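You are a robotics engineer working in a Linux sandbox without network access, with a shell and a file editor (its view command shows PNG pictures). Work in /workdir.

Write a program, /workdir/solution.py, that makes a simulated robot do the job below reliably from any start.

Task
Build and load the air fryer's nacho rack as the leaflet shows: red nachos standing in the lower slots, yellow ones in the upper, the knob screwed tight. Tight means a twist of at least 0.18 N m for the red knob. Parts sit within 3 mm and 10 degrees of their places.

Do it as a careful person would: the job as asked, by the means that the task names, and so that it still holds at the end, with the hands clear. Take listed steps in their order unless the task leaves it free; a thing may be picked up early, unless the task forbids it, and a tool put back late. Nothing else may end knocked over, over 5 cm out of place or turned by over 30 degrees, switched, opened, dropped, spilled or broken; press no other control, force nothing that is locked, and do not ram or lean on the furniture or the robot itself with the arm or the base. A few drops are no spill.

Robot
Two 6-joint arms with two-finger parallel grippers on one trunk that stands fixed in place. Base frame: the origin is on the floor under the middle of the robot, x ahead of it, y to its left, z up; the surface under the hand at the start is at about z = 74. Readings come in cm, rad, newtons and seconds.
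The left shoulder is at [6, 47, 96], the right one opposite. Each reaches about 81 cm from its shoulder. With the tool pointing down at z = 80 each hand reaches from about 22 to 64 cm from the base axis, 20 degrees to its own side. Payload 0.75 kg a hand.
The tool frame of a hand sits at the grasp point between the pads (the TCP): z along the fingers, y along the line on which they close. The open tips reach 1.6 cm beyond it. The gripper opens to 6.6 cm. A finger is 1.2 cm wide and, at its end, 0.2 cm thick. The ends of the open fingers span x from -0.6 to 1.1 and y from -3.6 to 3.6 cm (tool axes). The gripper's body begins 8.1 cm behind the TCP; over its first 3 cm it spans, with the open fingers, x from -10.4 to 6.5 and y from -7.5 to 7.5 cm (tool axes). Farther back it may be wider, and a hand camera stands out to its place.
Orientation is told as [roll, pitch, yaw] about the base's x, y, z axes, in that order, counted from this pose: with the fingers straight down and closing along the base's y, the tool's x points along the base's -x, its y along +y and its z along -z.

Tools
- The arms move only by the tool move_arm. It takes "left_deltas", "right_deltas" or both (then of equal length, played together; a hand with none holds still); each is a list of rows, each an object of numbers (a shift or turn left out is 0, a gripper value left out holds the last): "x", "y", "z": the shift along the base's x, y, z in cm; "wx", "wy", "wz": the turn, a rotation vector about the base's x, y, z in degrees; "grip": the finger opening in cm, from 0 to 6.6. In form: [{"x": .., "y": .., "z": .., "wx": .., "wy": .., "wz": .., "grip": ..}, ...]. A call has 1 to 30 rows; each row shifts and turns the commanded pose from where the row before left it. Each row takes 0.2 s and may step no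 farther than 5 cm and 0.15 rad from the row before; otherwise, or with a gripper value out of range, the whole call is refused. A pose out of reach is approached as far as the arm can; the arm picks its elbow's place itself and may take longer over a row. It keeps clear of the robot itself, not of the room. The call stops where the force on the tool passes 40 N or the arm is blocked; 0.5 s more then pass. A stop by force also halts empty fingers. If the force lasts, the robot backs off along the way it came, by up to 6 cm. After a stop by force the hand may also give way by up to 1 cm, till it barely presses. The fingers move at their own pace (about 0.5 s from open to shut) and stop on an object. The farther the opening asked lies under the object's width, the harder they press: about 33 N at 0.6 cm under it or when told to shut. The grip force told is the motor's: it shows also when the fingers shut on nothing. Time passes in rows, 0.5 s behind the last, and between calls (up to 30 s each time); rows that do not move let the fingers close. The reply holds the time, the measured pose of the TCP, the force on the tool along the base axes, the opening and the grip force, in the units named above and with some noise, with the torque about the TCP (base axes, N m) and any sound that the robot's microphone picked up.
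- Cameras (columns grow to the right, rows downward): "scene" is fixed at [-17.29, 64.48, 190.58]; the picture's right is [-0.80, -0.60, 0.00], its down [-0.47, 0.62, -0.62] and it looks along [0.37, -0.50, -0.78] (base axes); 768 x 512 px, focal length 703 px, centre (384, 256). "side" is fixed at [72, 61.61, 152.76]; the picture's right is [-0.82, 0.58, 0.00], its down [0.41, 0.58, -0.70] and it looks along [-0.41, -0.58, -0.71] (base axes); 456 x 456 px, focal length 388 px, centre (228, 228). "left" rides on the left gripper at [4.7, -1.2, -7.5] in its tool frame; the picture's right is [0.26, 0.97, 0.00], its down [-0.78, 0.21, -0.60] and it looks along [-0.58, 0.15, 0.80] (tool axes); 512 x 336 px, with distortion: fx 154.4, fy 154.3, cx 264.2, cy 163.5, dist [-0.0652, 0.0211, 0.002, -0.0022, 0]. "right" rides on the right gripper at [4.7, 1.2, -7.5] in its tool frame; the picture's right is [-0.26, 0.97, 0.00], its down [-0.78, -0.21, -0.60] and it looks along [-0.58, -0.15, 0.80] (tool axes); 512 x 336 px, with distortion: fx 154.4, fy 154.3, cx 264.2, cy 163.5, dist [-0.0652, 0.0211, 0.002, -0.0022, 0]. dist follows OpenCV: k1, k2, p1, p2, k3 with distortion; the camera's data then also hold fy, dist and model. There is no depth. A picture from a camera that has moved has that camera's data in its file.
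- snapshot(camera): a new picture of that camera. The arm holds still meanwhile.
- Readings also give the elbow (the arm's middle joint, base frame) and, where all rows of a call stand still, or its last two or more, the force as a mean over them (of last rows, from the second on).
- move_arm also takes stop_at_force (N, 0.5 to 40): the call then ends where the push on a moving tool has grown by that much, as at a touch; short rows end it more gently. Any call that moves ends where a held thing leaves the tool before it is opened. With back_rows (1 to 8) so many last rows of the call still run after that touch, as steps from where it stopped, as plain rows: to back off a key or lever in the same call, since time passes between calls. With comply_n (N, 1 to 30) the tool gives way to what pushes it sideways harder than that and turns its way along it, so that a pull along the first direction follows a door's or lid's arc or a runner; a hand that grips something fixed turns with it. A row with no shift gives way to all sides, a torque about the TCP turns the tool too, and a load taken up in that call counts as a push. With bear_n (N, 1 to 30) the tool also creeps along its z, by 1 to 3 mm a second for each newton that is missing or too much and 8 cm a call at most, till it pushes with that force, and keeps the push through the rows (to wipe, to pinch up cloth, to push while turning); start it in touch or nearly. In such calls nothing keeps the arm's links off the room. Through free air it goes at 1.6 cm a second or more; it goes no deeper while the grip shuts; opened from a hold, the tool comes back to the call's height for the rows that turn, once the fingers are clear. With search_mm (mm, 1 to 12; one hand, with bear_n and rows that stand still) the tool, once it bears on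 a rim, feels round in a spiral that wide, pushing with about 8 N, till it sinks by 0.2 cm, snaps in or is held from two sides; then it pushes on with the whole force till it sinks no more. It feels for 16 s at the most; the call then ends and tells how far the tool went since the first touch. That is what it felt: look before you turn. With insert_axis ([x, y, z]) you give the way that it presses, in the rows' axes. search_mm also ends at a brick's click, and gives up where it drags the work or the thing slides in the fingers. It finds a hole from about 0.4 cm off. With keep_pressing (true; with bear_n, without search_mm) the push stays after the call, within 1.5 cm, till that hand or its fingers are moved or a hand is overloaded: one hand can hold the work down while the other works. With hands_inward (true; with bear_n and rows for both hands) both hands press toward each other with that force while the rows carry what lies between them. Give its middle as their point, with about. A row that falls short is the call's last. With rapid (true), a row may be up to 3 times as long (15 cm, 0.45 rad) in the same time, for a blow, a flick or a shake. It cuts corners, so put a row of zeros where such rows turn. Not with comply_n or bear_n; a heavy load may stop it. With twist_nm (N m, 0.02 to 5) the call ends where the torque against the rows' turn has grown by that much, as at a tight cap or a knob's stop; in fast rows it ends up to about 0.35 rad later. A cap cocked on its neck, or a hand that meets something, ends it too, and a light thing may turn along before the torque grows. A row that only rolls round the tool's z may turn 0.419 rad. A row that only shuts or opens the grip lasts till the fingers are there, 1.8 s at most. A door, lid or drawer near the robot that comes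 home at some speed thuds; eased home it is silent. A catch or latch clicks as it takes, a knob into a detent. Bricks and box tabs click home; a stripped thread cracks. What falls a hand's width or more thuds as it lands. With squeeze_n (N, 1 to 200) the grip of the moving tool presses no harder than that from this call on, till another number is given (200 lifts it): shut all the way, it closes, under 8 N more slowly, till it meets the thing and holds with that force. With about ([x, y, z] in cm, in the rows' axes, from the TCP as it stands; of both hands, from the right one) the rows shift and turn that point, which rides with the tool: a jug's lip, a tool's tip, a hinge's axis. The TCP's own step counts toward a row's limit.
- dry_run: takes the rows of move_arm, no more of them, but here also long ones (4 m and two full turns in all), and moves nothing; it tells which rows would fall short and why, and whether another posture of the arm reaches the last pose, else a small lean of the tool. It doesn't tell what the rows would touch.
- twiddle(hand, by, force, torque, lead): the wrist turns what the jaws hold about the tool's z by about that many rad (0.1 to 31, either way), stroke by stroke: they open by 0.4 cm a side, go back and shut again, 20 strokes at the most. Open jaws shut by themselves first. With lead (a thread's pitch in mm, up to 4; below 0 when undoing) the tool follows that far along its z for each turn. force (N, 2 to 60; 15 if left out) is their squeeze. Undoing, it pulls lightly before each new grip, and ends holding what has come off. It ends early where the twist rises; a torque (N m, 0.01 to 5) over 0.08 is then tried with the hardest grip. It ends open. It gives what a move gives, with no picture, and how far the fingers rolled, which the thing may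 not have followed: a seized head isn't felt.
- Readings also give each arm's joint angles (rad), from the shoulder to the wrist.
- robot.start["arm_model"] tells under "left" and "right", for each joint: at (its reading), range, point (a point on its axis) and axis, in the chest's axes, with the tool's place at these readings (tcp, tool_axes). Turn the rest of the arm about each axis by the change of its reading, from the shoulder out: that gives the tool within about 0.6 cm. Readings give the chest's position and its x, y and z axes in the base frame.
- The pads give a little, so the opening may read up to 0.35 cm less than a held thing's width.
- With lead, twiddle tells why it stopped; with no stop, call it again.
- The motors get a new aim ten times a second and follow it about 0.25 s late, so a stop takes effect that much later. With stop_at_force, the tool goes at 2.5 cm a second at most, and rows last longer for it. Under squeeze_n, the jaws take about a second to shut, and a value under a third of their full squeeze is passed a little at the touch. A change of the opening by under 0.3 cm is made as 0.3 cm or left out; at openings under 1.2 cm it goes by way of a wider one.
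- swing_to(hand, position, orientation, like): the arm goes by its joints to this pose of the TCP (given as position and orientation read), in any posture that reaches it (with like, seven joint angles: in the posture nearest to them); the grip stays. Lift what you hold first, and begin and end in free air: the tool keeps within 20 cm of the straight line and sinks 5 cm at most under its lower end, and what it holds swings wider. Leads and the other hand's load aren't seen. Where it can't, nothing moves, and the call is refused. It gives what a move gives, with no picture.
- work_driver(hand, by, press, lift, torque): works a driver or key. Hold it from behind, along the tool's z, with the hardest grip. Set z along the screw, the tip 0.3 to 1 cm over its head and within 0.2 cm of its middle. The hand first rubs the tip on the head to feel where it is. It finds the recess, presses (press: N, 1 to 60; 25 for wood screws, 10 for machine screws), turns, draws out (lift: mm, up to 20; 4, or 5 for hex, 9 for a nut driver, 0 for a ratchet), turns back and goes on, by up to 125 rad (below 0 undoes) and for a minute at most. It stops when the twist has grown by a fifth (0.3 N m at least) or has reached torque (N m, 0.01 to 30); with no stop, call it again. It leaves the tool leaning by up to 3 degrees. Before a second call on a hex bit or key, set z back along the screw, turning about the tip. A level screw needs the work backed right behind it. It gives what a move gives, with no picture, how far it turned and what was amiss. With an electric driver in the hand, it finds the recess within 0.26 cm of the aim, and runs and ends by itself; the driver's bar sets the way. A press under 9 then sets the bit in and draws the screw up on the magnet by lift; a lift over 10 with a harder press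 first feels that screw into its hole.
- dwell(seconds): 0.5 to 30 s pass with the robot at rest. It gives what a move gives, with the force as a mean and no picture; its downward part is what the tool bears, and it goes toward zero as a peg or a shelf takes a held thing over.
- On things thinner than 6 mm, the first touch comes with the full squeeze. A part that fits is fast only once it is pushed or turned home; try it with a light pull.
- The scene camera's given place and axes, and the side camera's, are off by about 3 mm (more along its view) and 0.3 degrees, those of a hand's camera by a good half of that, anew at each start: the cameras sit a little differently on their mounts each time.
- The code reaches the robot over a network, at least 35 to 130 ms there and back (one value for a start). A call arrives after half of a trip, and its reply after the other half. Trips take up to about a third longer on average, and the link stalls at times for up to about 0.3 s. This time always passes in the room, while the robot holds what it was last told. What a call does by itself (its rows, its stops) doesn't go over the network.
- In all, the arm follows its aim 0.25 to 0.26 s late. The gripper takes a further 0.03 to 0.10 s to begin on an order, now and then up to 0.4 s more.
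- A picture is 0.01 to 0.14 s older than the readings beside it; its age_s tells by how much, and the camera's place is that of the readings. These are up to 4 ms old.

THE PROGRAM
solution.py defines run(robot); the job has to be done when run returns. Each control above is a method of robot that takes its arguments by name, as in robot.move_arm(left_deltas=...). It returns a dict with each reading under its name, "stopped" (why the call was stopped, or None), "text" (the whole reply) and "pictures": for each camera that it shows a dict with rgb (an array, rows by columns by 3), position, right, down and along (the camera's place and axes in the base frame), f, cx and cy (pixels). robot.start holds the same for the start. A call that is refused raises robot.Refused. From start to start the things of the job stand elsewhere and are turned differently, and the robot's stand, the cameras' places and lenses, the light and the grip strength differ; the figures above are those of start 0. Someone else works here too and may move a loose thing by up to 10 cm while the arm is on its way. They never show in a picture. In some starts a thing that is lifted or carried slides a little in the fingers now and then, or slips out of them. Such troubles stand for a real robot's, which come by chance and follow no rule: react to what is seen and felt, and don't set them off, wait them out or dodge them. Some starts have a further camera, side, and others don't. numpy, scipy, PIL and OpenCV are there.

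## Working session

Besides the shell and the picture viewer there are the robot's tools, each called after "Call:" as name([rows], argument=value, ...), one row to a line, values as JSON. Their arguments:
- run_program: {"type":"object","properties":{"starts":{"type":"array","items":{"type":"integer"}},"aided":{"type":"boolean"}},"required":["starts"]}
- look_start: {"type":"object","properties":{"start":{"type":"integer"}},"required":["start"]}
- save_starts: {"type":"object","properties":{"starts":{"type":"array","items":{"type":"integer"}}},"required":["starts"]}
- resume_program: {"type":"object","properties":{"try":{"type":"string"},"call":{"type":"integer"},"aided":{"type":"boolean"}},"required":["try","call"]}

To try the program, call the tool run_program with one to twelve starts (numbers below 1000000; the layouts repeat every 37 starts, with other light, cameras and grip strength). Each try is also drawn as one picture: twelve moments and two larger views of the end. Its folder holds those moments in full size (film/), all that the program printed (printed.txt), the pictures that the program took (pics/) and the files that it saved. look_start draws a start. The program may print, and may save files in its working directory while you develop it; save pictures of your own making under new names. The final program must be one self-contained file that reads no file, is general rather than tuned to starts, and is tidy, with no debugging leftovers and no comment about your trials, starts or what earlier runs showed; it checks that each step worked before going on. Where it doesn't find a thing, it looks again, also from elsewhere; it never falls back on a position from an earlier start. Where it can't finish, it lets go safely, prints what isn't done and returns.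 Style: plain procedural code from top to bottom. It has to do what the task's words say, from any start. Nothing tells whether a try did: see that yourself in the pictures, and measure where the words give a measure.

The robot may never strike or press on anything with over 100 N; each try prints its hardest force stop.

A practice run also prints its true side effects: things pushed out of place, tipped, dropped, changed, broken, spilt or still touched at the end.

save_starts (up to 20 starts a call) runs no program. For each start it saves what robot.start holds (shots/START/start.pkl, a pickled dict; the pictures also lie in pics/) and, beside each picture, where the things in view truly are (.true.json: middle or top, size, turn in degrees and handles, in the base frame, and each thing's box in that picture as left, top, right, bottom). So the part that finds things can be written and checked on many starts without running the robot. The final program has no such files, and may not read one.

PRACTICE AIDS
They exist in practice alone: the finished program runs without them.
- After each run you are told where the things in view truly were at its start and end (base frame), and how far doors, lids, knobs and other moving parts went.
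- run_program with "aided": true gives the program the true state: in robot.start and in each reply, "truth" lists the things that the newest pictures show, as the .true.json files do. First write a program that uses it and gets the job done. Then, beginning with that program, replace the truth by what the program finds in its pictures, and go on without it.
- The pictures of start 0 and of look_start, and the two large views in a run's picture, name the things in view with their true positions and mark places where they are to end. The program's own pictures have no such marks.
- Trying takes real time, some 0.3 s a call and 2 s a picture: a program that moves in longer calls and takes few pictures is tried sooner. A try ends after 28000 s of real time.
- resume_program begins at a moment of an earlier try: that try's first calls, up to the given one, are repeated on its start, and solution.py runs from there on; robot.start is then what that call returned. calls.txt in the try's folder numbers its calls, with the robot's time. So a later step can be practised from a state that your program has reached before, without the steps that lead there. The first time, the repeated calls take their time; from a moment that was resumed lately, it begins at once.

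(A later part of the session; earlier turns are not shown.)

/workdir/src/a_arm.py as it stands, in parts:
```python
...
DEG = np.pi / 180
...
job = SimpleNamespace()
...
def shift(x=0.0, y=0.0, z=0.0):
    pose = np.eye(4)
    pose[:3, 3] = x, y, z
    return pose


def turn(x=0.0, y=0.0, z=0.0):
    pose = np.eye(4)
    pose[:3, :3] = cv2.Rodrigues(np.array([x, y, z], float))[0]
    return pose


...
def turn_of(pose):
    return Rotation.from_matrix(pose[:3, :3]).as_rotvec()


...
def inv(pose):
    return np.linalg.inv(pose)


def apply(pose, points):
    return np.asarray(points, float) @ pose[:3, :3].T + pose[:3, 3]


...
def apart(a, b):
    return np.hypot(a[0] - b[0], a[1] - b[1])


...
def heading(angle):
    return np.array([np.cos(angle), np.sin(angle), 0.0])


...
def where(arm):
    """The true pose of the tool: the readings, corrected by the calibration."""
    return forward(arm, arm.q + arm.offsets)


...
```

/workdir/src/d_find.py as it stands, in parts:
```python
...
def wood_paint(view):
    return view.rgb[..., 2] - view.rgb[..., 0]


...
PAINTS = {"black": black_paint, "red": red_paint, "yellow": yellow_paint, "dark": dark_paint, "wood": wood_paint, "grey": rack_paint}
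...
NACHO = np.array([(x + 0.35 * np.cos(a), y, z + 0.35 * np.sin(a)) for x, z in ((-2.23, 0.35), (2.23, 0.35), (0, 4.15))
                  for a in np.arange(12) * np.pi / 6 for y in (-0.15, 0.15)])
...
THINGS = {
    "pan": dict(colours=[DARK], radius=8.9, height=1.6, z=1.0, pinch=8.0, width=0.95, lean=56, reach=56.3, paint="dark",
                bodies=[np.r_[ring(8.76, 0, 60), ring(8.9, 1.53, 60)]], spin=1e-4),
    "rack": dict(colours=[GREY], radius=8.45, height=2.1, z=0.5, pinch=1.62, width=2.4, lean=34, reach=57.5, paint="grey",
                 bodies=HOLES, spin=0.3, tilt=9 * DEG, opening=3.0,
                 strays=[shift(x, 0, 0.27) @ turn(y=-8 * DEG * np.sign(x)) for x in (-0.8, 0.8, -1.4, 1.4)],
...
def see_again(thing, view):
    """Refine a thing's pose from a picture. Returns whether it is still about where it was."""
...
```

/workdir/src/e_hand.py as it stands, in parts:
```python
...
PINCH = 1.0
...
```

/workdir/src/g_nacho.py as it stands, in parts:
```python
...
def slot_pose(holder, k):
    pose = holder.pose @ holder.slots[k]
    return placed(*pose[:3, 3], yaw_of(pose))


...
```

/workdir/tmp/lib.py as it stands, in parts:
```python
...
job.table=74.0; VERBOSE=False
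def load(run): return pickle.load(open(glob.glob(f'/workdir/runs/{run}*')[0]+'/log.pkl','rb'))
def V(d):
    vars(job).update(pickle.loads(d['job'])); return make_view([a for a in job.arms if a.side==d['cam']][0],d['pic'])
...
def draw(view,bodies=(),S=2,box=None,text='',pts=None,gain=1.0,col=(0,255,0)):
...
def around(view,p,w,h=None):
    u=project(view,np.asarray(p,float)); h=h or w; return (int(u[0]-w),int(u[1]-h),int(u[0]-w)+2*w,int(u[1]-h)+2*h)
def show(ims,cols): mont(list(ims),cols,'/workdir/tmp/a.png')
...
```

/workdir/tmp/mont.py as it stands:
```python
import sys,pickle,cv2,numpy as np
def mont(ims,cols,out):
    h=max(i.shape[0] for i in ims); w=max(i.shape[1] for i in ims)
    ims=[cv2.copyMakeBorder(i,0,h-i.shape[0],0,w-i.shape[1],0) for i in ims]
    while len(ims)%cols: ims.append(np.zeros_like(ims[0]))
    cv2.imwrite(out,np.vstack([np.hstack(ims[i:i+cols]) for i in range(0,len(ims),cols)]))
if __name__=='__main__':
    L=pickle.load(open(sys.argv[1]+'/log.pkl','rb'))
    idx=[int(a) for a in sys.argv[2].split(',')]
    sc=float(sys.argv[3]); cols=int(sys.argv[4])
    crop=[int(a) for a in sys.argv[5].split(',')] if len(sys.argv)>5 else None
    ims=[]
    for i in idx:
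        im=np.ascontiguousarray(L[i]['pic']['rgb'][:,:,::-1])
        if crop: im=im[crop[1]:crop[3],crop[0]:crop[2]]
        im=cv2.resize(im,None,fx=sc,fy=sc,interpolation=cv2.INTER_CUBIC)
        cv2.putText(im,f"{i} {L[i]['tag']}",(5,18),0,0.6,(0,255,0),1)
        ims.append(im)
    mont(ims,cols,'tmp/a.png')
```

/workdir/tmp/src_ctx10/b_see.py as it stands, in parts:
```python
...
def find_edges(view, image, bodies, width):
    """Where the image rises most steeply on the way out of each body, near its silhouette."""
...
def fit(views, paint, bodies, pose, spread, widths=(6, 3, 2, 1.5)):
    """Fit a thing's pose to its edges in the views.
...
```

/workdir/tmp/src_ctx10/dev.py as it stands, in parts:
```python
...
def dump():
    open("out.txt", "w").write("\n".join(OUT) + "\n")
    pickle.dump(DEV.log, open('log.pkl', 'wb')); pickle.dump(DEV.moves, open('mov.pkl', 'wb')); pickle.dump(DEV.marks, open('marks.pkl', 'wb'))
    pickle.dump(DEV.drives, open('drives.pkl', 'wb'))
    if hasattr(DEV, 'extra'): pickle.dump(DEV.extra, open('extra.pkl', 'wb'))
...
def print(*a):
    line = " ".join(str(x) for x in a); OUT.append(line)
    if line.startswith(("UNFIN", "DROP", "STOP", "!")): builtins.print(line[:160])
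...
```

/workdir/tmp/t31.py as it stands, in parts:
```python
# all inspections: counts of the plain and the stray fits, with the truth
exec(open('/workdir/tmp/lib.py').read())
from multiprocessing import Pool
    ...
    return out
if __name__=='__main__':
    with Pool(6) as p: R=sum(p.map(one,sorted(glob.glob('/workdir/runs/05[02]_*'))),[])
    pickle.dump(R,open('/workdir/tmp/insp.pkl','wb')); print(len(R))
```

```bash
cd /workdir && cat > tmp/t32.py <<'E'
import pickle,numpy as np
np.set_printoptions(precision=2,suppress=True,linewidth=170)
R=pickle.load(open('/workdir/tmp/insp.pkl','rb'))
low=0
for d,n,k,col,tr,F in R:
    b=F[:,5].argmax(); a=F[:3,5].argmax()
    if b>=3 or F[a,4]<0.3 or (tr and (abs(tr[0])>0.45 or tr[1]>0.12)): print(d,n,k,col,None if tr is None else np.array(tr),'best',b,F[b],'plain',F[a])
S=np.array([F[F[:,5].argmax(),4] for *_,F in R]); print(np.percentile(S,[0,1,5,25,50,75]))
E=np.array([F[F[:3,5].argmax(),0]-tr[0] for d,n,k,col,tr,F in R if tr and tr[1]<0.12]); print(len(E),E.mean(),E.std(),np.percentile(abs(E),[50,90,99,100]))
E
python3 tmp/t32.py
```

```text
050_start24 1449 5 yellow None best 3 [-0.3   0.2   1.77  7.5   0.3  37.  ] plain [ 0.08 -0.01  0.12 -0.09  0.29 36.  ]
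050_start24 1513 0 yellow [-0.09  0.    0.  ] best 0 [-0.12 -0.   -0.48 -0.13  0.29 29.  ] plain [-0.12 -0.   -0.48 -0.13  0.29 29.  ]
052_start16 1517 0 yellow [-0.89  0.3   9.  ] best 3 [-1.27  0.34  0.64  8.28  0.42 41.  ] plain [-0.66  0.    0.15 -0.3   0.2  19.  ]
052_start16 1583 0 yellow [-0.49  0.2  14.  ] best 3 [-0.92  0.3   1.28  8.48  0.24 23.  ] plain [-0.48 -0.    9.7  -0.08  0.2  19.  ]
052_start16 1623 0 yellow [-0.49  0.2  14.  ] best 2 [-0.47 -0.    9.3  -0.03  0.28 27.  ] plain [-0.47 -0.    9.3  -0.03  0.28 27.  ]
052_start16 1650 0 yellow [-0.49  0.2  14.  ] best 2 [-0.41  0.    9.48 -0.05  0.26 25.  ] plain [-0.41  0.    9.48 -0.05  0.26 25.  ]
052_start16 1715 0 yellow [-0.51  0.3   8.  ] best 3 [-0.83  0.28 -0.23  8.18  0.43 41.  ] plain [-0.48  0.   -0.32  0.18  0.25 24.  ]
052_start16 1735 0 yellow [-0.51  0.3   8.  ] best 3 [-0.83  0.28 -0.36  8.28  0.46 44.  ] plain [-0.47  0.   -0.25  0.08  0.22 21.  ]
052_start16 1755 0 yellow [-0.51  0.3   8.  ] best 3 [-0.87  0.28 -0.28  8.56  0.46 44.  ] plain [-0.49  0.   -0.39 -0.07  0.22 21.  ]
052_start16 1776 0 yellow [-0.51  0.3   8.  ] best 3 [-0.82  0.28  0.08  7.86  0.45 43.  ] plain [-0.52  0.   -0.22  0.19  0.28 26.  ]
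052_start16 1799 0 yellow [-0.51  0.3   8.  ] best 3 [-0.85  0.28 -0.56  8.31  0.44 42.  ] plain [-0.58 -0.   -0.23  0.22  0.26 25.  ]
052_start16 1821 0 yellow [-0.4  0.2 14. ] best 2 [-0.48 -0.    9.61 -0.05  0.24 23.  ] plain [-0.48 -0.    9.61 -0.05  0.24 23.  ]
052_start16 1841 0 yellow [-0.51  0.3   8.  ] best 3 [-0.81  0.27 -0.19  8.03  0.44 42.  ] plain [-0.44  0.   -0.27  0.09  0.29 27.  ]
052_start16 1861 0 yellow [-0.51  0.3   8.  ] best 3 [-0.83  0.27 -0.01  8.47  0.4  38.  ] plain [-0.43  0.   -0.34  0.19  0.25 24.  ]
052_start16 1881 0 yellow [-0.51  0.3   8.  ] best 3 [-0.82  0.26 -0.42  8.17  0.47 45.  ] plain [-0.42  0.   -0.54  0.03  0.26 24.  ]
052_start32 1137 1 yellow [ 1.28  0.4  11.  ] best 6 [ 1.52  0.28 -1.02 -8.03  0.51 38.  ] plain [ 0.05  0.   -0.85 -0.    0.08  7.  ]
052_start32 1137 2 yellow [0. 0. 0.] best 0 [-0.04  0.   -0.87 -0.15  0.3  30.  ] plain [-0.04  0.   -0.87 -0.15  0.3  30.  ]
052_start32 1160 1 yellow [ 1.28  0.4  11.  ] best 6 [ 1.51  0.28 -0.96 -8.15  0.5  39.  ] plain [ 0.04  0.   -0.55 -0.    0.12 10.  ]
052_start32 1192 1 yellow [ 1.28  0.4  11.  ] best 6 [ 1.51  0.28 -0.99 -8.46  0.55 42.  ] plain [ 0.04  0.   -0.35 -0.01  0.09  8.  ]
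052_start32 1212 1 yellow [ 1.28  0.4  11.  ] best 6 [ 1.5   0.28 -1.51 -8.41  0.58 44.  ] plain [ 0.04  0.   -0.7   0.01  0.12 10.  ]
052_start32 1239 1 yellow [ 1.21  0.4  11.  ] best 6 [ 1.49  0.28 -0.78 -7.82  0.46 35.  ] plain [ 0.07  0.   -0.49 -0.    0.13 11.  ]
052_start32 1239 2 yellow [-0.1  0.   0. ] best 0 [-0.06 -0.   -1.12  0.17  0.28 28.  ] plain [-0.06 -0.   -1.12  0.17  0.28 28.  ]
052_start32 1271 1 yellow [ 1.21  0.4  11.  ] best 6 [ 1.49  0.28 -1.01 -8.34  0.5  38.  ] plain [ 0.05  0.   -0.67 -0.01  0.13 11.  ]
052_start32 1271 2 yellow [-0.1  0.   0. ] best 0 [-0.08 -0.   -0.78  0.17  0.28 28.  ] plain [-0.08 -0.   -0.78  0.17  0.28 28.  ]
052_start32 1313 1 yellow [ 1.21  0.4  11.  ] best 6 [ 1.5   0.28 -1.   -8.39  0.55 42.  ] plain [ 0.03  0.   -0.29  0.    0.1   8.  ]
052_start32 1343 1 yellow [ 1.14  0.4  11.  ] best 6 [ 1.48  0.27 -0.54 -7.85  0.52 40.  ] plain [ 0.1   0.    0.01  0.    0.14 12.  ]
052_start32 1375 1 yellow [ 1.14  0.4  11.  ] best 6 [ 1.45  0.28 -0.99 -8.22  0.49 38.  ] plain [ 0.27 -0.   -0.44  0.01  0.12 10.  ]
052_start32 1394 1 yellow [ 1.14  0.4  11.  ] best 6 [ 1.48  0.28 -0.68 -8.18  0.53 41.  ] plain [ 0.09  0.    0.01  0.    0.12 10.  ]
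052_start32 1413 1 yellow [ 1.21  0.4  11.  ] best 6 [ 1.52  0.29 -1.21 -8.2   0.53 42.  ] plain [ 0.03  0.   -0.95 -0.01  0.09  8.  ]
052_start32 1413 2 yellow [-0.1  0.   0. ] best 0 [-0.04 -0.01 -1.31 -0.23  0.3  30.  ] plain [-0.04 -0.01 -1.31 -0.23  0.3  30.  ]
052_start32 1444 1 yellow [ 1.14  0.4  11.  ] best 6 [ 1.52  0.28 -1.01 -8.13  0.55 42.  ] plain [ 0.04  0.   -0.58 -0.    0.09  8.  ]
052_start32 1475 1 yellow [ 1.14  0.4  11.  ] best 6 [ 1.5   0.28 -1.14 -8.35  0.55 42.  ] plain [ 0.06  0.   -0.53 -0.01  0.13 11.  ]
[0.24 0.3  0.36 0.45 0.52 0.59]
890 -0.007296088060861505 0.04980503059591056 [0.03 0.08 0.13 0.16]
```

```bash
cd /workdir && cat > tmp/t33.py <<'E'
# all looks at stand slots before a take: plain and stray fits against the truth
exec(open('/workdir/tmp/lib.py').read())
from multiprocessing import Pool
def one(d):
    L=pickle.load(open(d+'/log.pkl','rb')); out=[]
    for e in L:
        if not e['tag'].startswith('look_at_slot<take_nacho'): continue
        v=V(e); arm=[a for a in job.arms if a.side==e['cam']][0]; st=arm.stand
        tip=apply(v.tool,(0,0,PINCH)); k=min(range(8),key=lambda k:apart(slot_pose(st,k)[:3,3],tip))
        if apart(slot_pose(st,k)[:3,3],tip)>1.5 or not st.load[k] or not see_again(st,v): continue
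        T=e['truth']; T=T['things'] if isinstance(T,dict) else T
        pose=slot_pose(st,k)
        S=[t for t in T if 'stand' in t['name'] or 'holder' in t['name']]
        N=min([t for t in T if 'nacho' in t['name']],key=lambda t:apart(t['centre'],pose[:3,3]),default=None)
        tr=None
        if S and N and apart(N['centre'],pose[:3,3])<2.2:
            s=min(S,key=lambda t:apart(t['centre'],pose[:3,3])); a=s['yaw']*DEG
            ax=max([heading(a+j*np.pi/2) for j in range(4)],key=lambda h:h@pose[:3,0]); tr=float(np.subtract(N['centre'],s['centre'])@ax)
        F=[]
        for g in [turn(x=a*DEG) for a in (0,-4,4)]+THINGS['stand']['strays']:
            p,s,c=fit([v],PAINTS[st.load[k]],[NACHO],pose@g,(0.4,0.08,0.03,0.04,0.02,0.02),(5,3,2,1.5)); q=inv(pose)@p
            F.append((q[0,3],q[1,3],s,c))
        out.append((d[-11:],e['n'],k,st.load[k],tr,np.array(F),[t['name'] for t in T][:4]))
    return out
if __name__=='__main__':
    with Pool(2) as p: R=sum(p.map(one,sorted(glob.glob('/workdir/runs/05[02]_*'))),[])
    pickle.dump(R,open('/workdir/tmp/tk.pkl','wb')); print(len(R),R[0])
E
time OMP_NUM_THREADS=1 python3 tmp/t33.py
```

```text
384 ('050_start15', 278, 0, 'red', None, array([[ 0.02, -0.  ,  0.88, 36.  ],
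       [ 0.04, -0.03,  0.74, 31.  ],
       [ 0.02,  0.02,  0.83, 34.  ],
       [-0.42, -0.03,  0.53, 20.  ],
       [ 0.52,  0.  ,  0.56, 25.  ],
       [-1.11, -0.04,  0.38, 13.  ],
       [ 1.11, -0.  ,  0.45, 22.  ]]), ['black drip pan', 'round slotted rack', 'round slotted rack', 'black riser'])
real	0m22.828s
user	0m41.871s
sys	0m1.386s
```

```bash
cd /workdir && cat > tmp/t34.py <<'E'
import pickle,numpy as np
np.set_printoptions(precision=2,suppress=True,linewidth=170)
R=pickle.load(open('/workdir/tmp/tk.pkl','rb'))
print(sum(r[4] is not None for r in R))
for d,n,k,col,tr,F,_ in R:
    b=F[:,3].argmax(); a=F[:3,3].argmax()
    if b>=3 or F[a,2]<0.45 or abs(F[a,0])>0.2: print(d,n,k,col,tr,'best',b,F[b],'plain',F[a])
X=np.array([F[F[:3,3].argmax(),0] for *_,F,_ in R]); print(X.mean(),X.std())
E
python3 tmp/t34.py; python3 - <<'E'
import pickle
L=pickle.load(open('/workdir/runs/052_start16/log.pkl','rb'))
for e in L:
    if e['tag'].startswith('look_at_slot<take'): 
        T=e['truth']; T=T['things'] if isinstance(T,dict) else T; print([t['name'] for t in T]); break
E
```

```text
0
050_start15 1000 5 yellow None best 4 [ 1.02 -0.1   0.29 14.  ] plain [ 0.12 -0.11  0.23 10.  ]
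050_start15 1078 5 yellow None best 4 [ 1.09 -0.11  0.29 14.  ] plain [ 0.16 -0.04  0.16  7.  ]
050_start16 364 4 red None best 1 [ 0.05  0.14  0.19 11.  ] plain [ 0.05  0.14  0.19 11.  ]
050_start17 536 5 red None best 0 [0. 0. 0. 0.] plain [0. 0. 0. 0.]
050_start17 581 5 red None best 0 [-0. -0.  0.  0.] plain [-0. -0.  0.  0.]
050_start17 1102 5 yellow None best 0 [ 0.01 -0.17  0.4  19.  ] plain [ 0.01 -0.17  0.4  19.  ]
050_start17 1243 3 yellow None best 0 [-0.02  0.04  0.4  19.  ] plain [-0.02  0.04  0.4  19.  ]
050_start18 300 0 red None best 4 [ 0.33  0.05  0.78 38.  ] plain [ 0.08  0.05  0.74 35.  ]
050_start19 1152 5 yellow None best 4 [ 1.05 -0.09  0.25 13.  ] plain [ 0.02 -0.1   0.16  8.  ]
050_start19 1201 5 yellow None best 2 [ 0.08 -0.05  0.13  7.  ] plain [ 0.08 -0.05  0.13  7.  ]
050_start20 587 5 red None best 0 [0. 0. 0. 0.] plain [0. 0. 0. 0.]
050_start20 1149 5 yellow None best 0 [0. 0. 0. 0.] plain [0. 0. 0. 0.]
050_start20 1224 5 yellow None best 6 [ 1.71 -0.09  0.2  11.  ] plain [-0.03 -0.05  0.17  8.  ]
050_start20 1299 3 yellow None best 1 [-0.03 -0.02  0.39 18.  ] plain [-0.03 -0.02  0.39 18.  ]
050_start20 1325 6 yellow None best 1 [-0.04  0.    0.39 19.  ] plain [-0.04  0.    0.39 19.  ]
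050_start21 499 6 red None best 0 [ 0.06  0.05  0.44 21.  ] plain [ 0.06  0.05  0.44 21.  ]
050_start21 1098 4 yellow None best 1 [ 0.16  0.01  0.31 14.  ] plain [ 0.16  0.01  0.31 14.  ]
050_start21 1151 7 yellow None best 1 [ 0.24 -0.09  0.77 40.  ] plain [ 0.24 -0.09  0.77 40.  ]
050_start23 1237 7 yellow None best 0 [-0.07 -0.01  0.37 14.  ] plain [-0.07 -0.01  0.37 14.  ]
050_start24 499 5 red None best 0 [0. 0. 0. 0.] plain [0. 0. 0. 0.]
050_start24 520 7 red None best 1 [-0.33  0.03  0.47 22.  ] plain [-0.33  0.03  0.47 22.  ]
050_start24 1162 0 yellow None best 1 [-0.3   0.01  0.51 21.  ] plain [-0.3   0.01  0.51 21.  ]
050_start24 1194 2 yellow None best 1 [ 0.03  0.03  0.43 20.  ] plain [ 0.03  0.03  0.43 20.  ]
050_start24 1250 3 yellow None best 0 [-0.27  0.06  0.4  19.  ] plain [-0.27  0.06  0.4  19.  ]
050_start24 1314 6 yellow None best 2 [-0.36  0.01  0.88 46.  ] plain [-0.36  0.01  0.88 46.  ]
050_start24 1409 5 yellow None best 6 [ 1.64 -0.07  0.16  9.  ] plain [-0.09 -0.03  0.16  8.  ]
050_start25 997 0 yellow None best 1 [ 0.   -0.01  0.44 18.  ] plain [ 0.   -0.01  0.44 18.  ]
050_start26 1146 4 yellow None best 1 [ 0.01  0.03  0.43 22.  ] plain [ 0.01  0.03  0.43 22.  ]
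052_start16 543 0 red None best 0 [ 0.26 -0.01  0.72 34.  ] plain [ 0.26 -0.01  0.72 34.  ]
052_start16 1404 1 yellow None best 2 [ 0.38  0.07  0.69 34.  ] plain [ 0.38  0.07  0.69 34.  ]
052_start16 1431 4 yellow None best 4 [ 0.68  0.05  0.65 30.  ] plain [ 0.32 -0.01  0.57 27.  ]
052_start16 1456 5 yellow None best 3 [-0.69  0.02  0.69 36.  ] plain [-0.26  0.06  0.57 29.  ]
052_start16 1484 7 yellow None best 0 [ 0.2   0.03  0.72 39.  ] plain [ 0.2   0.03  0.72 39.  ]
052_start18 966 5 yellow None best 0 [-0.   -0.11  0.22 11.  ] plain [-0.   -0.11  0.22 11.  ]
052_start18 1015 5 yellow None best 6 [ 1.66 -0.07  0.14  8.  ] plain [ 0.1  -0.04  0.08  4.  ]
052_start18 1097 0 yellow None best 1 [-0.05  0.02  0.38 17.  ] plain [-0.05  0.02  0.38 17.  ]
052_start27 363 0 red None best 4 [ 0.21 -0.02  0.78 38.  ] plain [ 0.19 -0.02  0.73 36.  ]
052_start27 468 6 red None best 0 [-0.    0.04  0.39 19.  ] plain [-0.    0.04  0.39 19.  ]
052_start27 495 1 red None best 0 [ 0.11 -0.03  0.32 15.  ] plain [ 0.11 -0.03  0.32 15.  ]
052_start27 956 1 yellow None best 1 [ 0.05  0.03  0.41 18.  ] plain [ 0.05  0.03  0.41 18.  ]
052_start27 1012 5 yellow None best 2 [-0.03 -0.    0.04  2.  ] plain [-0.03 -0.    0.04  2.  ]
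052_start27 1033 7 yellow None best 1 [ 0.09  0.01  0.25 12.  ] plain [ 0.09  0.01  0.25 12.  ]
052_start27 1053 5 yellow None best 2 [-0.   -0.    0.04  2.  ] plain [-0.   -0.    0.04  2.  ]
052_start27 1077 7 yellow None best 1 [ 0.1   0.01  0.4  19.  ] plain [ 0.1   0.01  0.4  19.  ]
052_start27 1159 0 yellow None best 2 [ 0.3  -0.01  0.37 17.  ] plain [ 0.3  -0.01  0.37 17.  ]
052_start27 1188 2 yellow None best 3 [-0.6   0.05  0.34 12.  ] plain [ 0.14  0.06  0.28 11.  ]
052_start27 1207 3 yellow None best 0 [ 0.03 -0.06  0.39 17.  ] plain [ 0.03 -0.06  0.39 17.  ]
052_start27 1260 2 yellow None best 0 [ 0.09  0.09  0.25 12.  ] plain [ 0.09  0.09  0.25 12.  ]
052_start28 1111 4 yellow None best 1 [ 0.02  0.03  0.27 12.  ] plain [ 0.02  0.03  0.27 12.  ]
052_start28 1188 4 yellow None best 1 [ 0.04  0.01  0.43 19.  ] plain [ 0.04  0.01  0.43 19.  ]
052_start29 834 1 yellow None best 0 [ 0.02  0.04  0.33 15.  ] plain [ 0.02  0.04  0.33 15.  ]
052_start29 886 5 yellow None best 2 [-0.07 -0.01  0.08  4.  ] plain [-0.07 -0.01  0.08  4.  ]
052_start30 999 1 yellow None best 1 [-0.01  0.02  0.44 20.  ] plain [-0.01  0.02  0.44 20.  ]
052_start30 1053 5 yellow None best 4 [ 1.   -0.12  0.28 14.  ] plain [-0.05 -0.05  0.21 10.  ]
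052_start30 1071 7 yellow None best 1 [ 0.05  0.01  0.42 19.  ] plain [ 0.05  0.01  0.42 19.  ]
052_start31 1090 4 yellow None best 6 [ 1.66 -0.05  0.11  7.  ] plain [ 0.34 -0.03  0.07  4.  ]
052_start31 1111 5 yellow None best 2 [0.18 0.   0.02 1.  ] plain [0.18 0.   0.02 1.  ]
052_start31 1264 5 yellow None best 2 [ 0.08 -0.05  0.12  6.  ] plain [ 0.08 -0.05  0.12  6.  ]
052_start32 911 4 yellow None best 0 [ 0.    0.02  0.33 15.  ] plain [ 0.    0.02  0.33 15.  ]
052_start32 939 5 yellow None best 6 [ 1.66 -0.1   0.19 10.  ] plain [ 0.07 -0.02  0.02  1.  ]
052_start32 960 7 yellow None best 4 [ 0.74 -0.01  0.73 37.  ] plain [ 0.32 -0.01  0.61 30.  ]
052_start32 989 5 yellow None best 6 [ 1.63 -0.13  0.27 14.  ] plain [ 0.21 -0.03  0.02  1.  ]
052_start33 890 5 yellow None best 0 [ 0.02 -0.12  0.28 13.  ] plain [ 0.02 -0.12  0.28 13.  ]
052_start33 937 5 yellow None best 2 [-0.04 -0.01  0.16  8.  ] plain [-0.04 -0.01  0.16  8.  ]
052_start34 1049 5 yellow None best 6 [ 1.57 -0.03  0.09  5.  ] plain [-0.16 -0.    0.08  4.  ]
052_start35 1058 5 yellow None best 6 [ 1.62 -0.06  0.17  9.  ] plain [ 0.22 -0.05  0.12  6.  ]
052_start35 1132 5 yellow None best 2 [-0.08 -0.    0.06  3.  ] plain [-0.08 -0.    0.06  3.  ]
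052_start35 1188 2 yellow None best 6 [ 1.36  0.06  0.25 13.  ] plain [ 0.32  0.09  0.21 10.  ]
052_start35 1261 2 yellow None best 4 [ 1.01  0.08  0.24 12.  ] plain [0.02 0.08 0.21 9.  ]
/052_start4 1146 7 yellow None best 1 [-0.04  0.03  0.44 20.  ] plain [-0.04  0.03  0.44 20.  ]
0.003986506769545668 0.08137945959419693
['black drip pan', 'round slotted rack', 'round slotted rack', 'black riser', 'red chilli nacho', 'red chilli nacho', 'red chilli nacho', 'red chilli nacho', 'red chilli nacho', 'red chilli nacho', 'red chilli nacho', 'red chilli nacho', 'yellow corn nacho', 'yellow corn nacho', 'yellow corn nacho', 'yellow corn nacho']
```

```bash
cd /workdir && cat > tmp/t35.py <<'E'
exec(open('/workdir/tmp/lib.py').read())
ims=[]
for run,ns in (('050_start15',(1000,)),('050_start17',(536,)),('052_start27',(1012,)),('052_start31',(1111,)),('052_start32',(939,989,960)),('052_start16',(1431,1456))):
    L=load(run)
    for e in L:
        if e['n'] not in ns: continue
        v=V(e); arm=[a for a in job.arms if a.side==e['cam']][0]; st=arm.stand
        tip=apply(v.tool,(0,0,PINCH)); k=min(range(8),key=lambda k:apart(slot_pose(st,k)[:3,3],tip)); see_again(st,v); pose=slot_pose(st,k)
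        ims.append(draw(v,[apply(pose,NACHO)],4,around(v,apply(pose,(0,0,2)),60,55),f'{run} {e["n"]} {e["cam"]} {k}'))
        T=e['truth']; T=T['things'] if isinstance(T,dict) else T
        print(run,e['n'],st.load,[(t['name'][0],*apply(inv(st.pose),t['centre'])[:2].round(2).tolist()) for t in T if 'nacho' in t['name'] and abs(apply(inv(st.pose),t['centre'])[1])<3])
show(ims,3)
E
python3 tmp/t35.py
```

```text
050_start15 1000 [None, None, None, None, None, 'yellow', None, 'yellow'] [('y', 4.89, 0.28), ('y', 11.11, 0.21)]
050_start17 536 ['yellow', None, 'yellow', 'yellow', None, 'red', 'yellow', 'red'] [('r', 4.91, 0.78), ('r', 11.11, 0.94)]
052_start27 1012 [None, None, None, None, None, 'yellow', None, 'yellow'] [('y', 5.18, -0.18), ('y', 10.68, -0.16)]
052_start31 1111 [None, None, None, None, 'yellow', 'yellow', None, 'yellow'] [('y', 1.94, 0.75), ('y', 4.86, 0.78), ('y', 11.0, 0.92)]
052_start32 939 [None, None, None, None, None, 'yellow', None, 'yellow'] [('y', 5.96, 1.66), ('y', 12.15, 1.25)]
052_start32 960 [None, None, None, None, None, 'yellow', None, 'yellow'] [('y', 5.58, 1.63), ('y', 11.77, 1.23)]
052_start32 989 [None, None, None, None, None, 'yellow', None, None] [('y', 5.91, 1.66)]
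052_start16 1431 [None, None, None, None, 'yellow', 'yellow', None, 'yellow'] [('y', 1.71, 0.15), ('y', 4.88, -1.19), ('y', 11.06, -0.42)]
052_start16 1456 [None, None, None, None, None, 'yellow', None, 'yellow'] [('y', 4.84, -1.28), ('y', 11.09, -0.4)]
```

View /workdir/tmp/a.png

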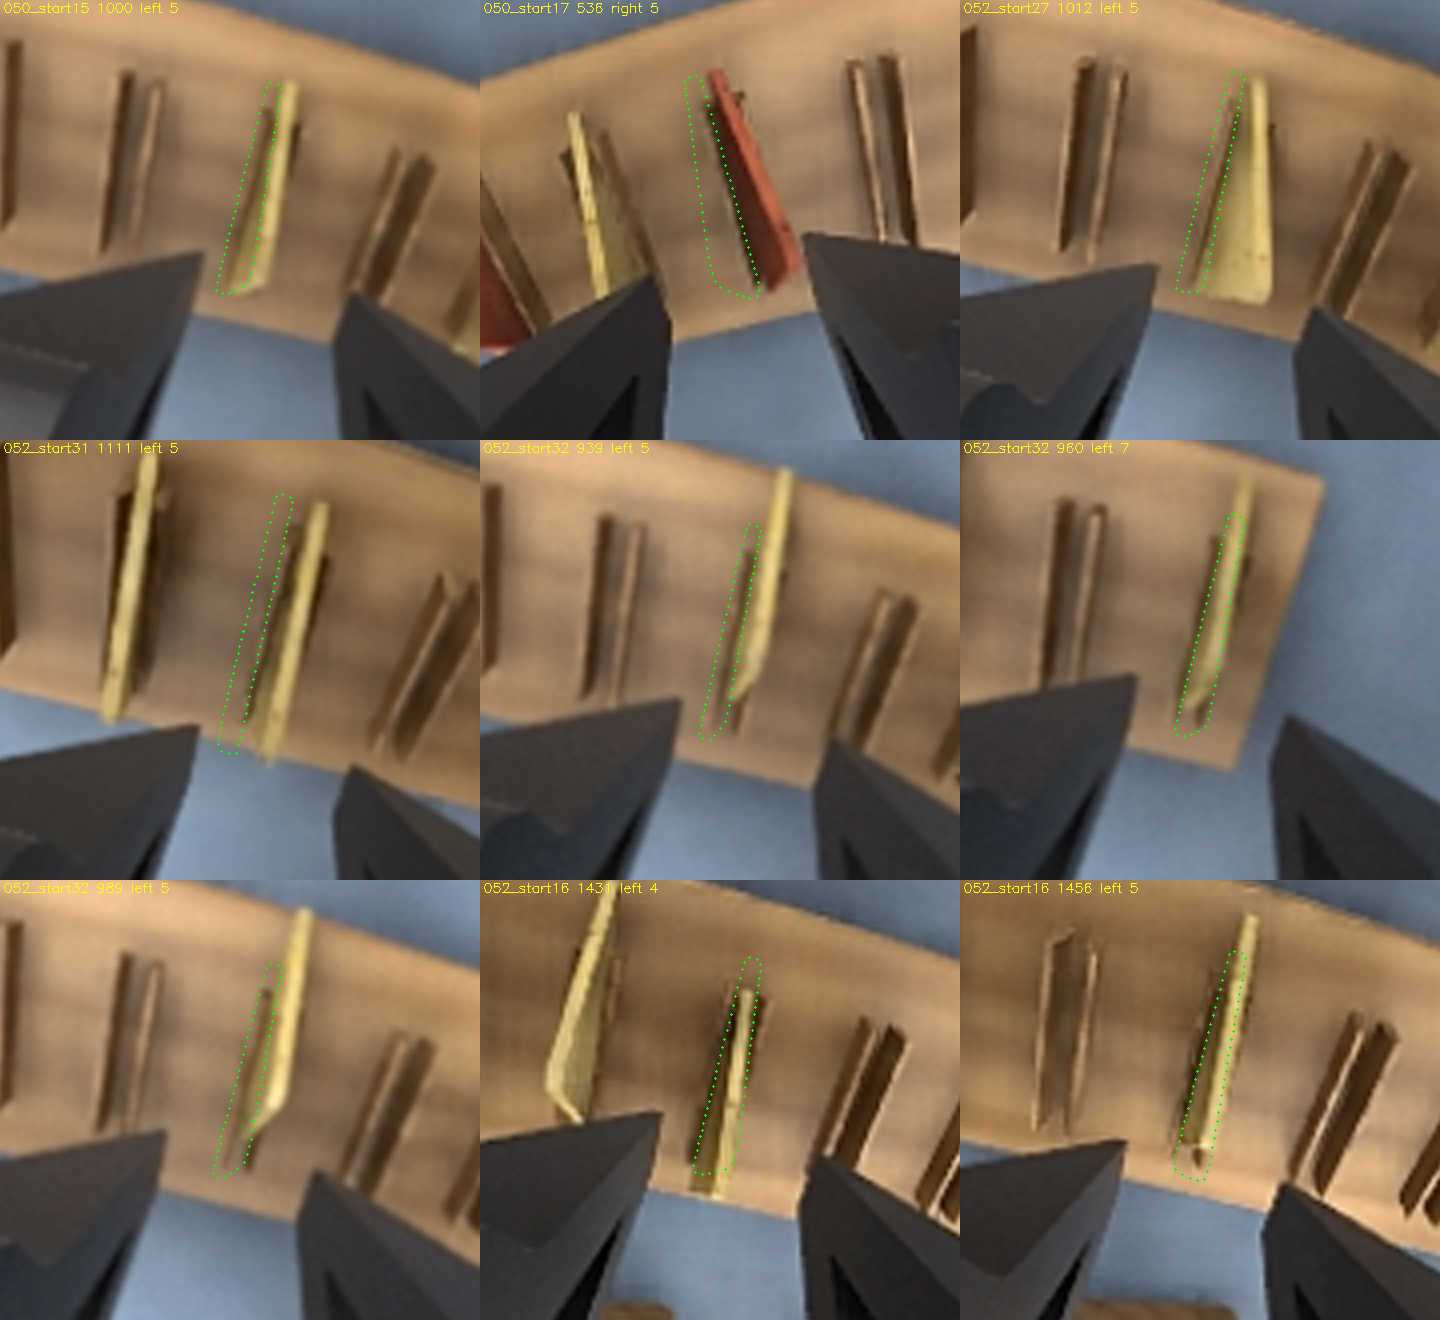

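```bash
cd /workdir && cat > tmp/t33.py <<'E'
exec(open('/workdir/tmp/lib.py').read())
from multiprocessing import Pool
ST=[shift(x,y) for x in (0,-0.9,0.9) for y in (0,-0.45,0.45)]
def one(d):
    L=pickle.load(open(d+'/log.pkl','rb')); out=[]
    for e in L:
        if not e['tag'].startswith('look_at_slot<take_nacho'): continue
        v=V(e); arm=[a for a in job.arms if a.side==e['cam']][0]; st=arm.stand
        tip=apply(v.tool,(0,0,PINCH)); k=min(range(8),key=lambda k:apart(slot_pose(st,k)[:3,3],tip))
        if apart(slot_pose(st,k)[:3,3],tip)>1.5 or not st.load[k] or not see_again(st,v): continue
        pose=slot_pose(st,k); F=[]; P=[]
        for g in [turn(x=a*DEG) for a in (0,-4,4)]+ST[1:]:
            p,s,c=fit([v],PAINTS[st.load[k]],[NACHO],pose@g,(0.4,0.2,0.03,0.04,0.02,0.02),(5,3,2,1.5)); q=inv(pose)@p
            F.append((q[0,3],q[1,3],turn_of(q)[0]/DEG,s,c)); P.append(p)
        F=np.array(F); b=F[:,4].argmax(); im=None
        if F[b,3]<0.42 or abs(F[b,0])>0.35 or abs(F[b,1])>0.3:
            im=draw(v,[apply(P[b],NACHO)],2.4,around(v,apply(pose,(0,0,2)),40,55),f'{d[-2:]} {e["n"]} {F[b,0]:.1f} {F[b,1]:.1f} {F[b,3]:.2f}')
        out.append((d[-11:],e['n'],k,st.load[k],im,F))
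    return out
if __name__=='__main__':
    with Pool(2) as p: R=sum(p.map(one,sorted(glob.glob('/workdir/runs/05[02]_*'))),[])
    B=np.array([F[F[:,4].argmax()] for *_,F in R]); print(len(R),B.mean(0),B.std(0),np.percentile(B[:,3],[0,1,5,25,50]))
    ims=[r[4] for r in R if r[4] is not None]; print(len(ims)); show(ims[:40],10)
E
time OMP_NUM_THREADS=1 python3 tmp/t33.py
```

```text
384 [ 0.01 -0.03 -0.16  0.73 34.93] [0.12 0.15 3.26 0.14 7.32] [0.23 0.3  0.38 0.7  0.76]
61
real	0m31.925s
user	1m0.497s
sys	0m0.796s
```

View /workdir/tmp/a.png

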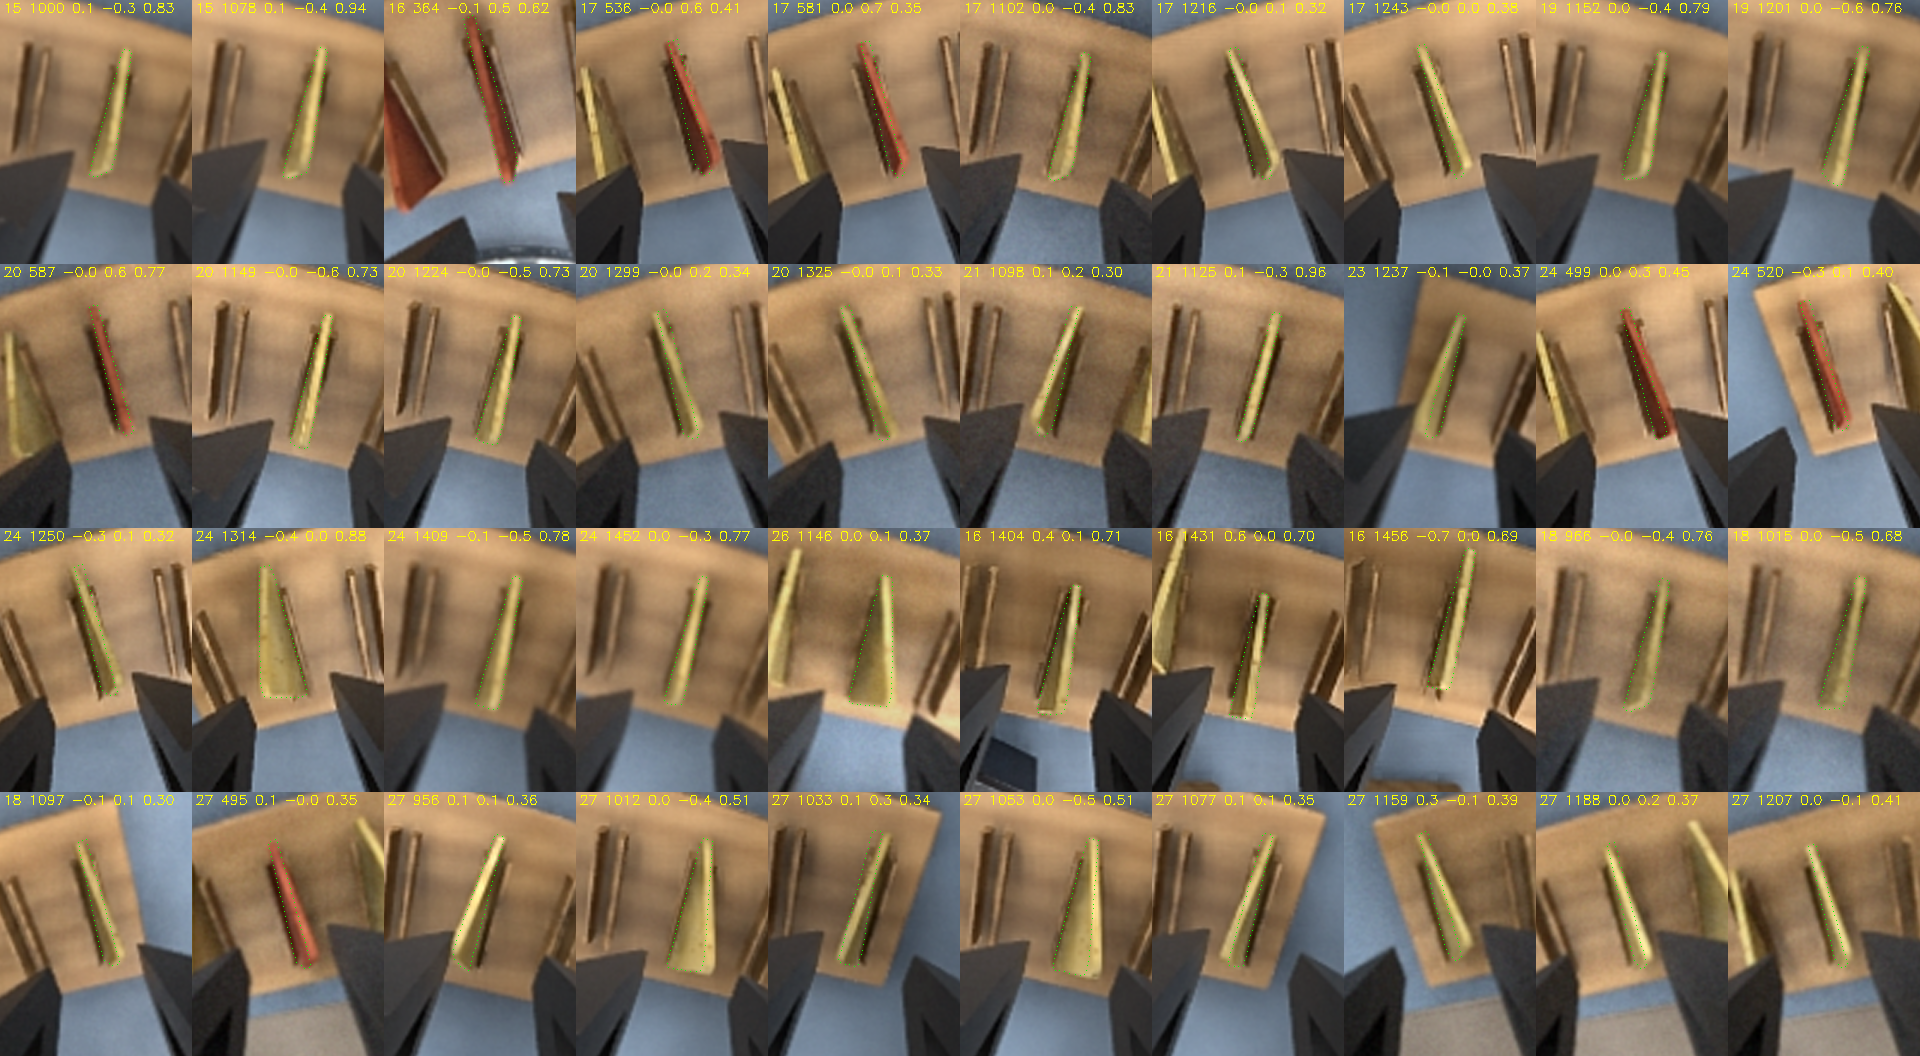

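```bash
cd /workdir && cat > tmp/t35.py <<'E'
exec(open('/workdir/tmp/lib.py').read())
ims=[]
for run,ns in (('050_start15',(1000,)),('050_start17',(536,)),('052_start31',(1111,)),('052_start32',(939,))):
    L=load(run)
    for e in L:
        if e['n'] not in ns: continue
        v=V(e); arm=[a for a in job.arms if a.side==e['cam']][0]; st=arm.stand; p0=st.pose
        see_again(st,v); print((inv(p0)@st.pose)[:3,3])
        im=np.where(v.clear,gaussian_filter(wood_paint(v),.6),np.nan)
        pts=find_edges(v,im,[apply(st.pose,st.bodies[0])],1.5)[0]
        ims.append(draw(v,[],1.8,None,f'{run} {e["n"]} {e["cam"]}',pts=pts))
show(ims,2)
E
python3 tmp/t35.py
```

```text
[-0.36  0.   -0.04]
[ 0.13 -0.02 -0.02]
[-0.67 -0.12 -0.06]
[-0.69  0.03 -0.02]
```

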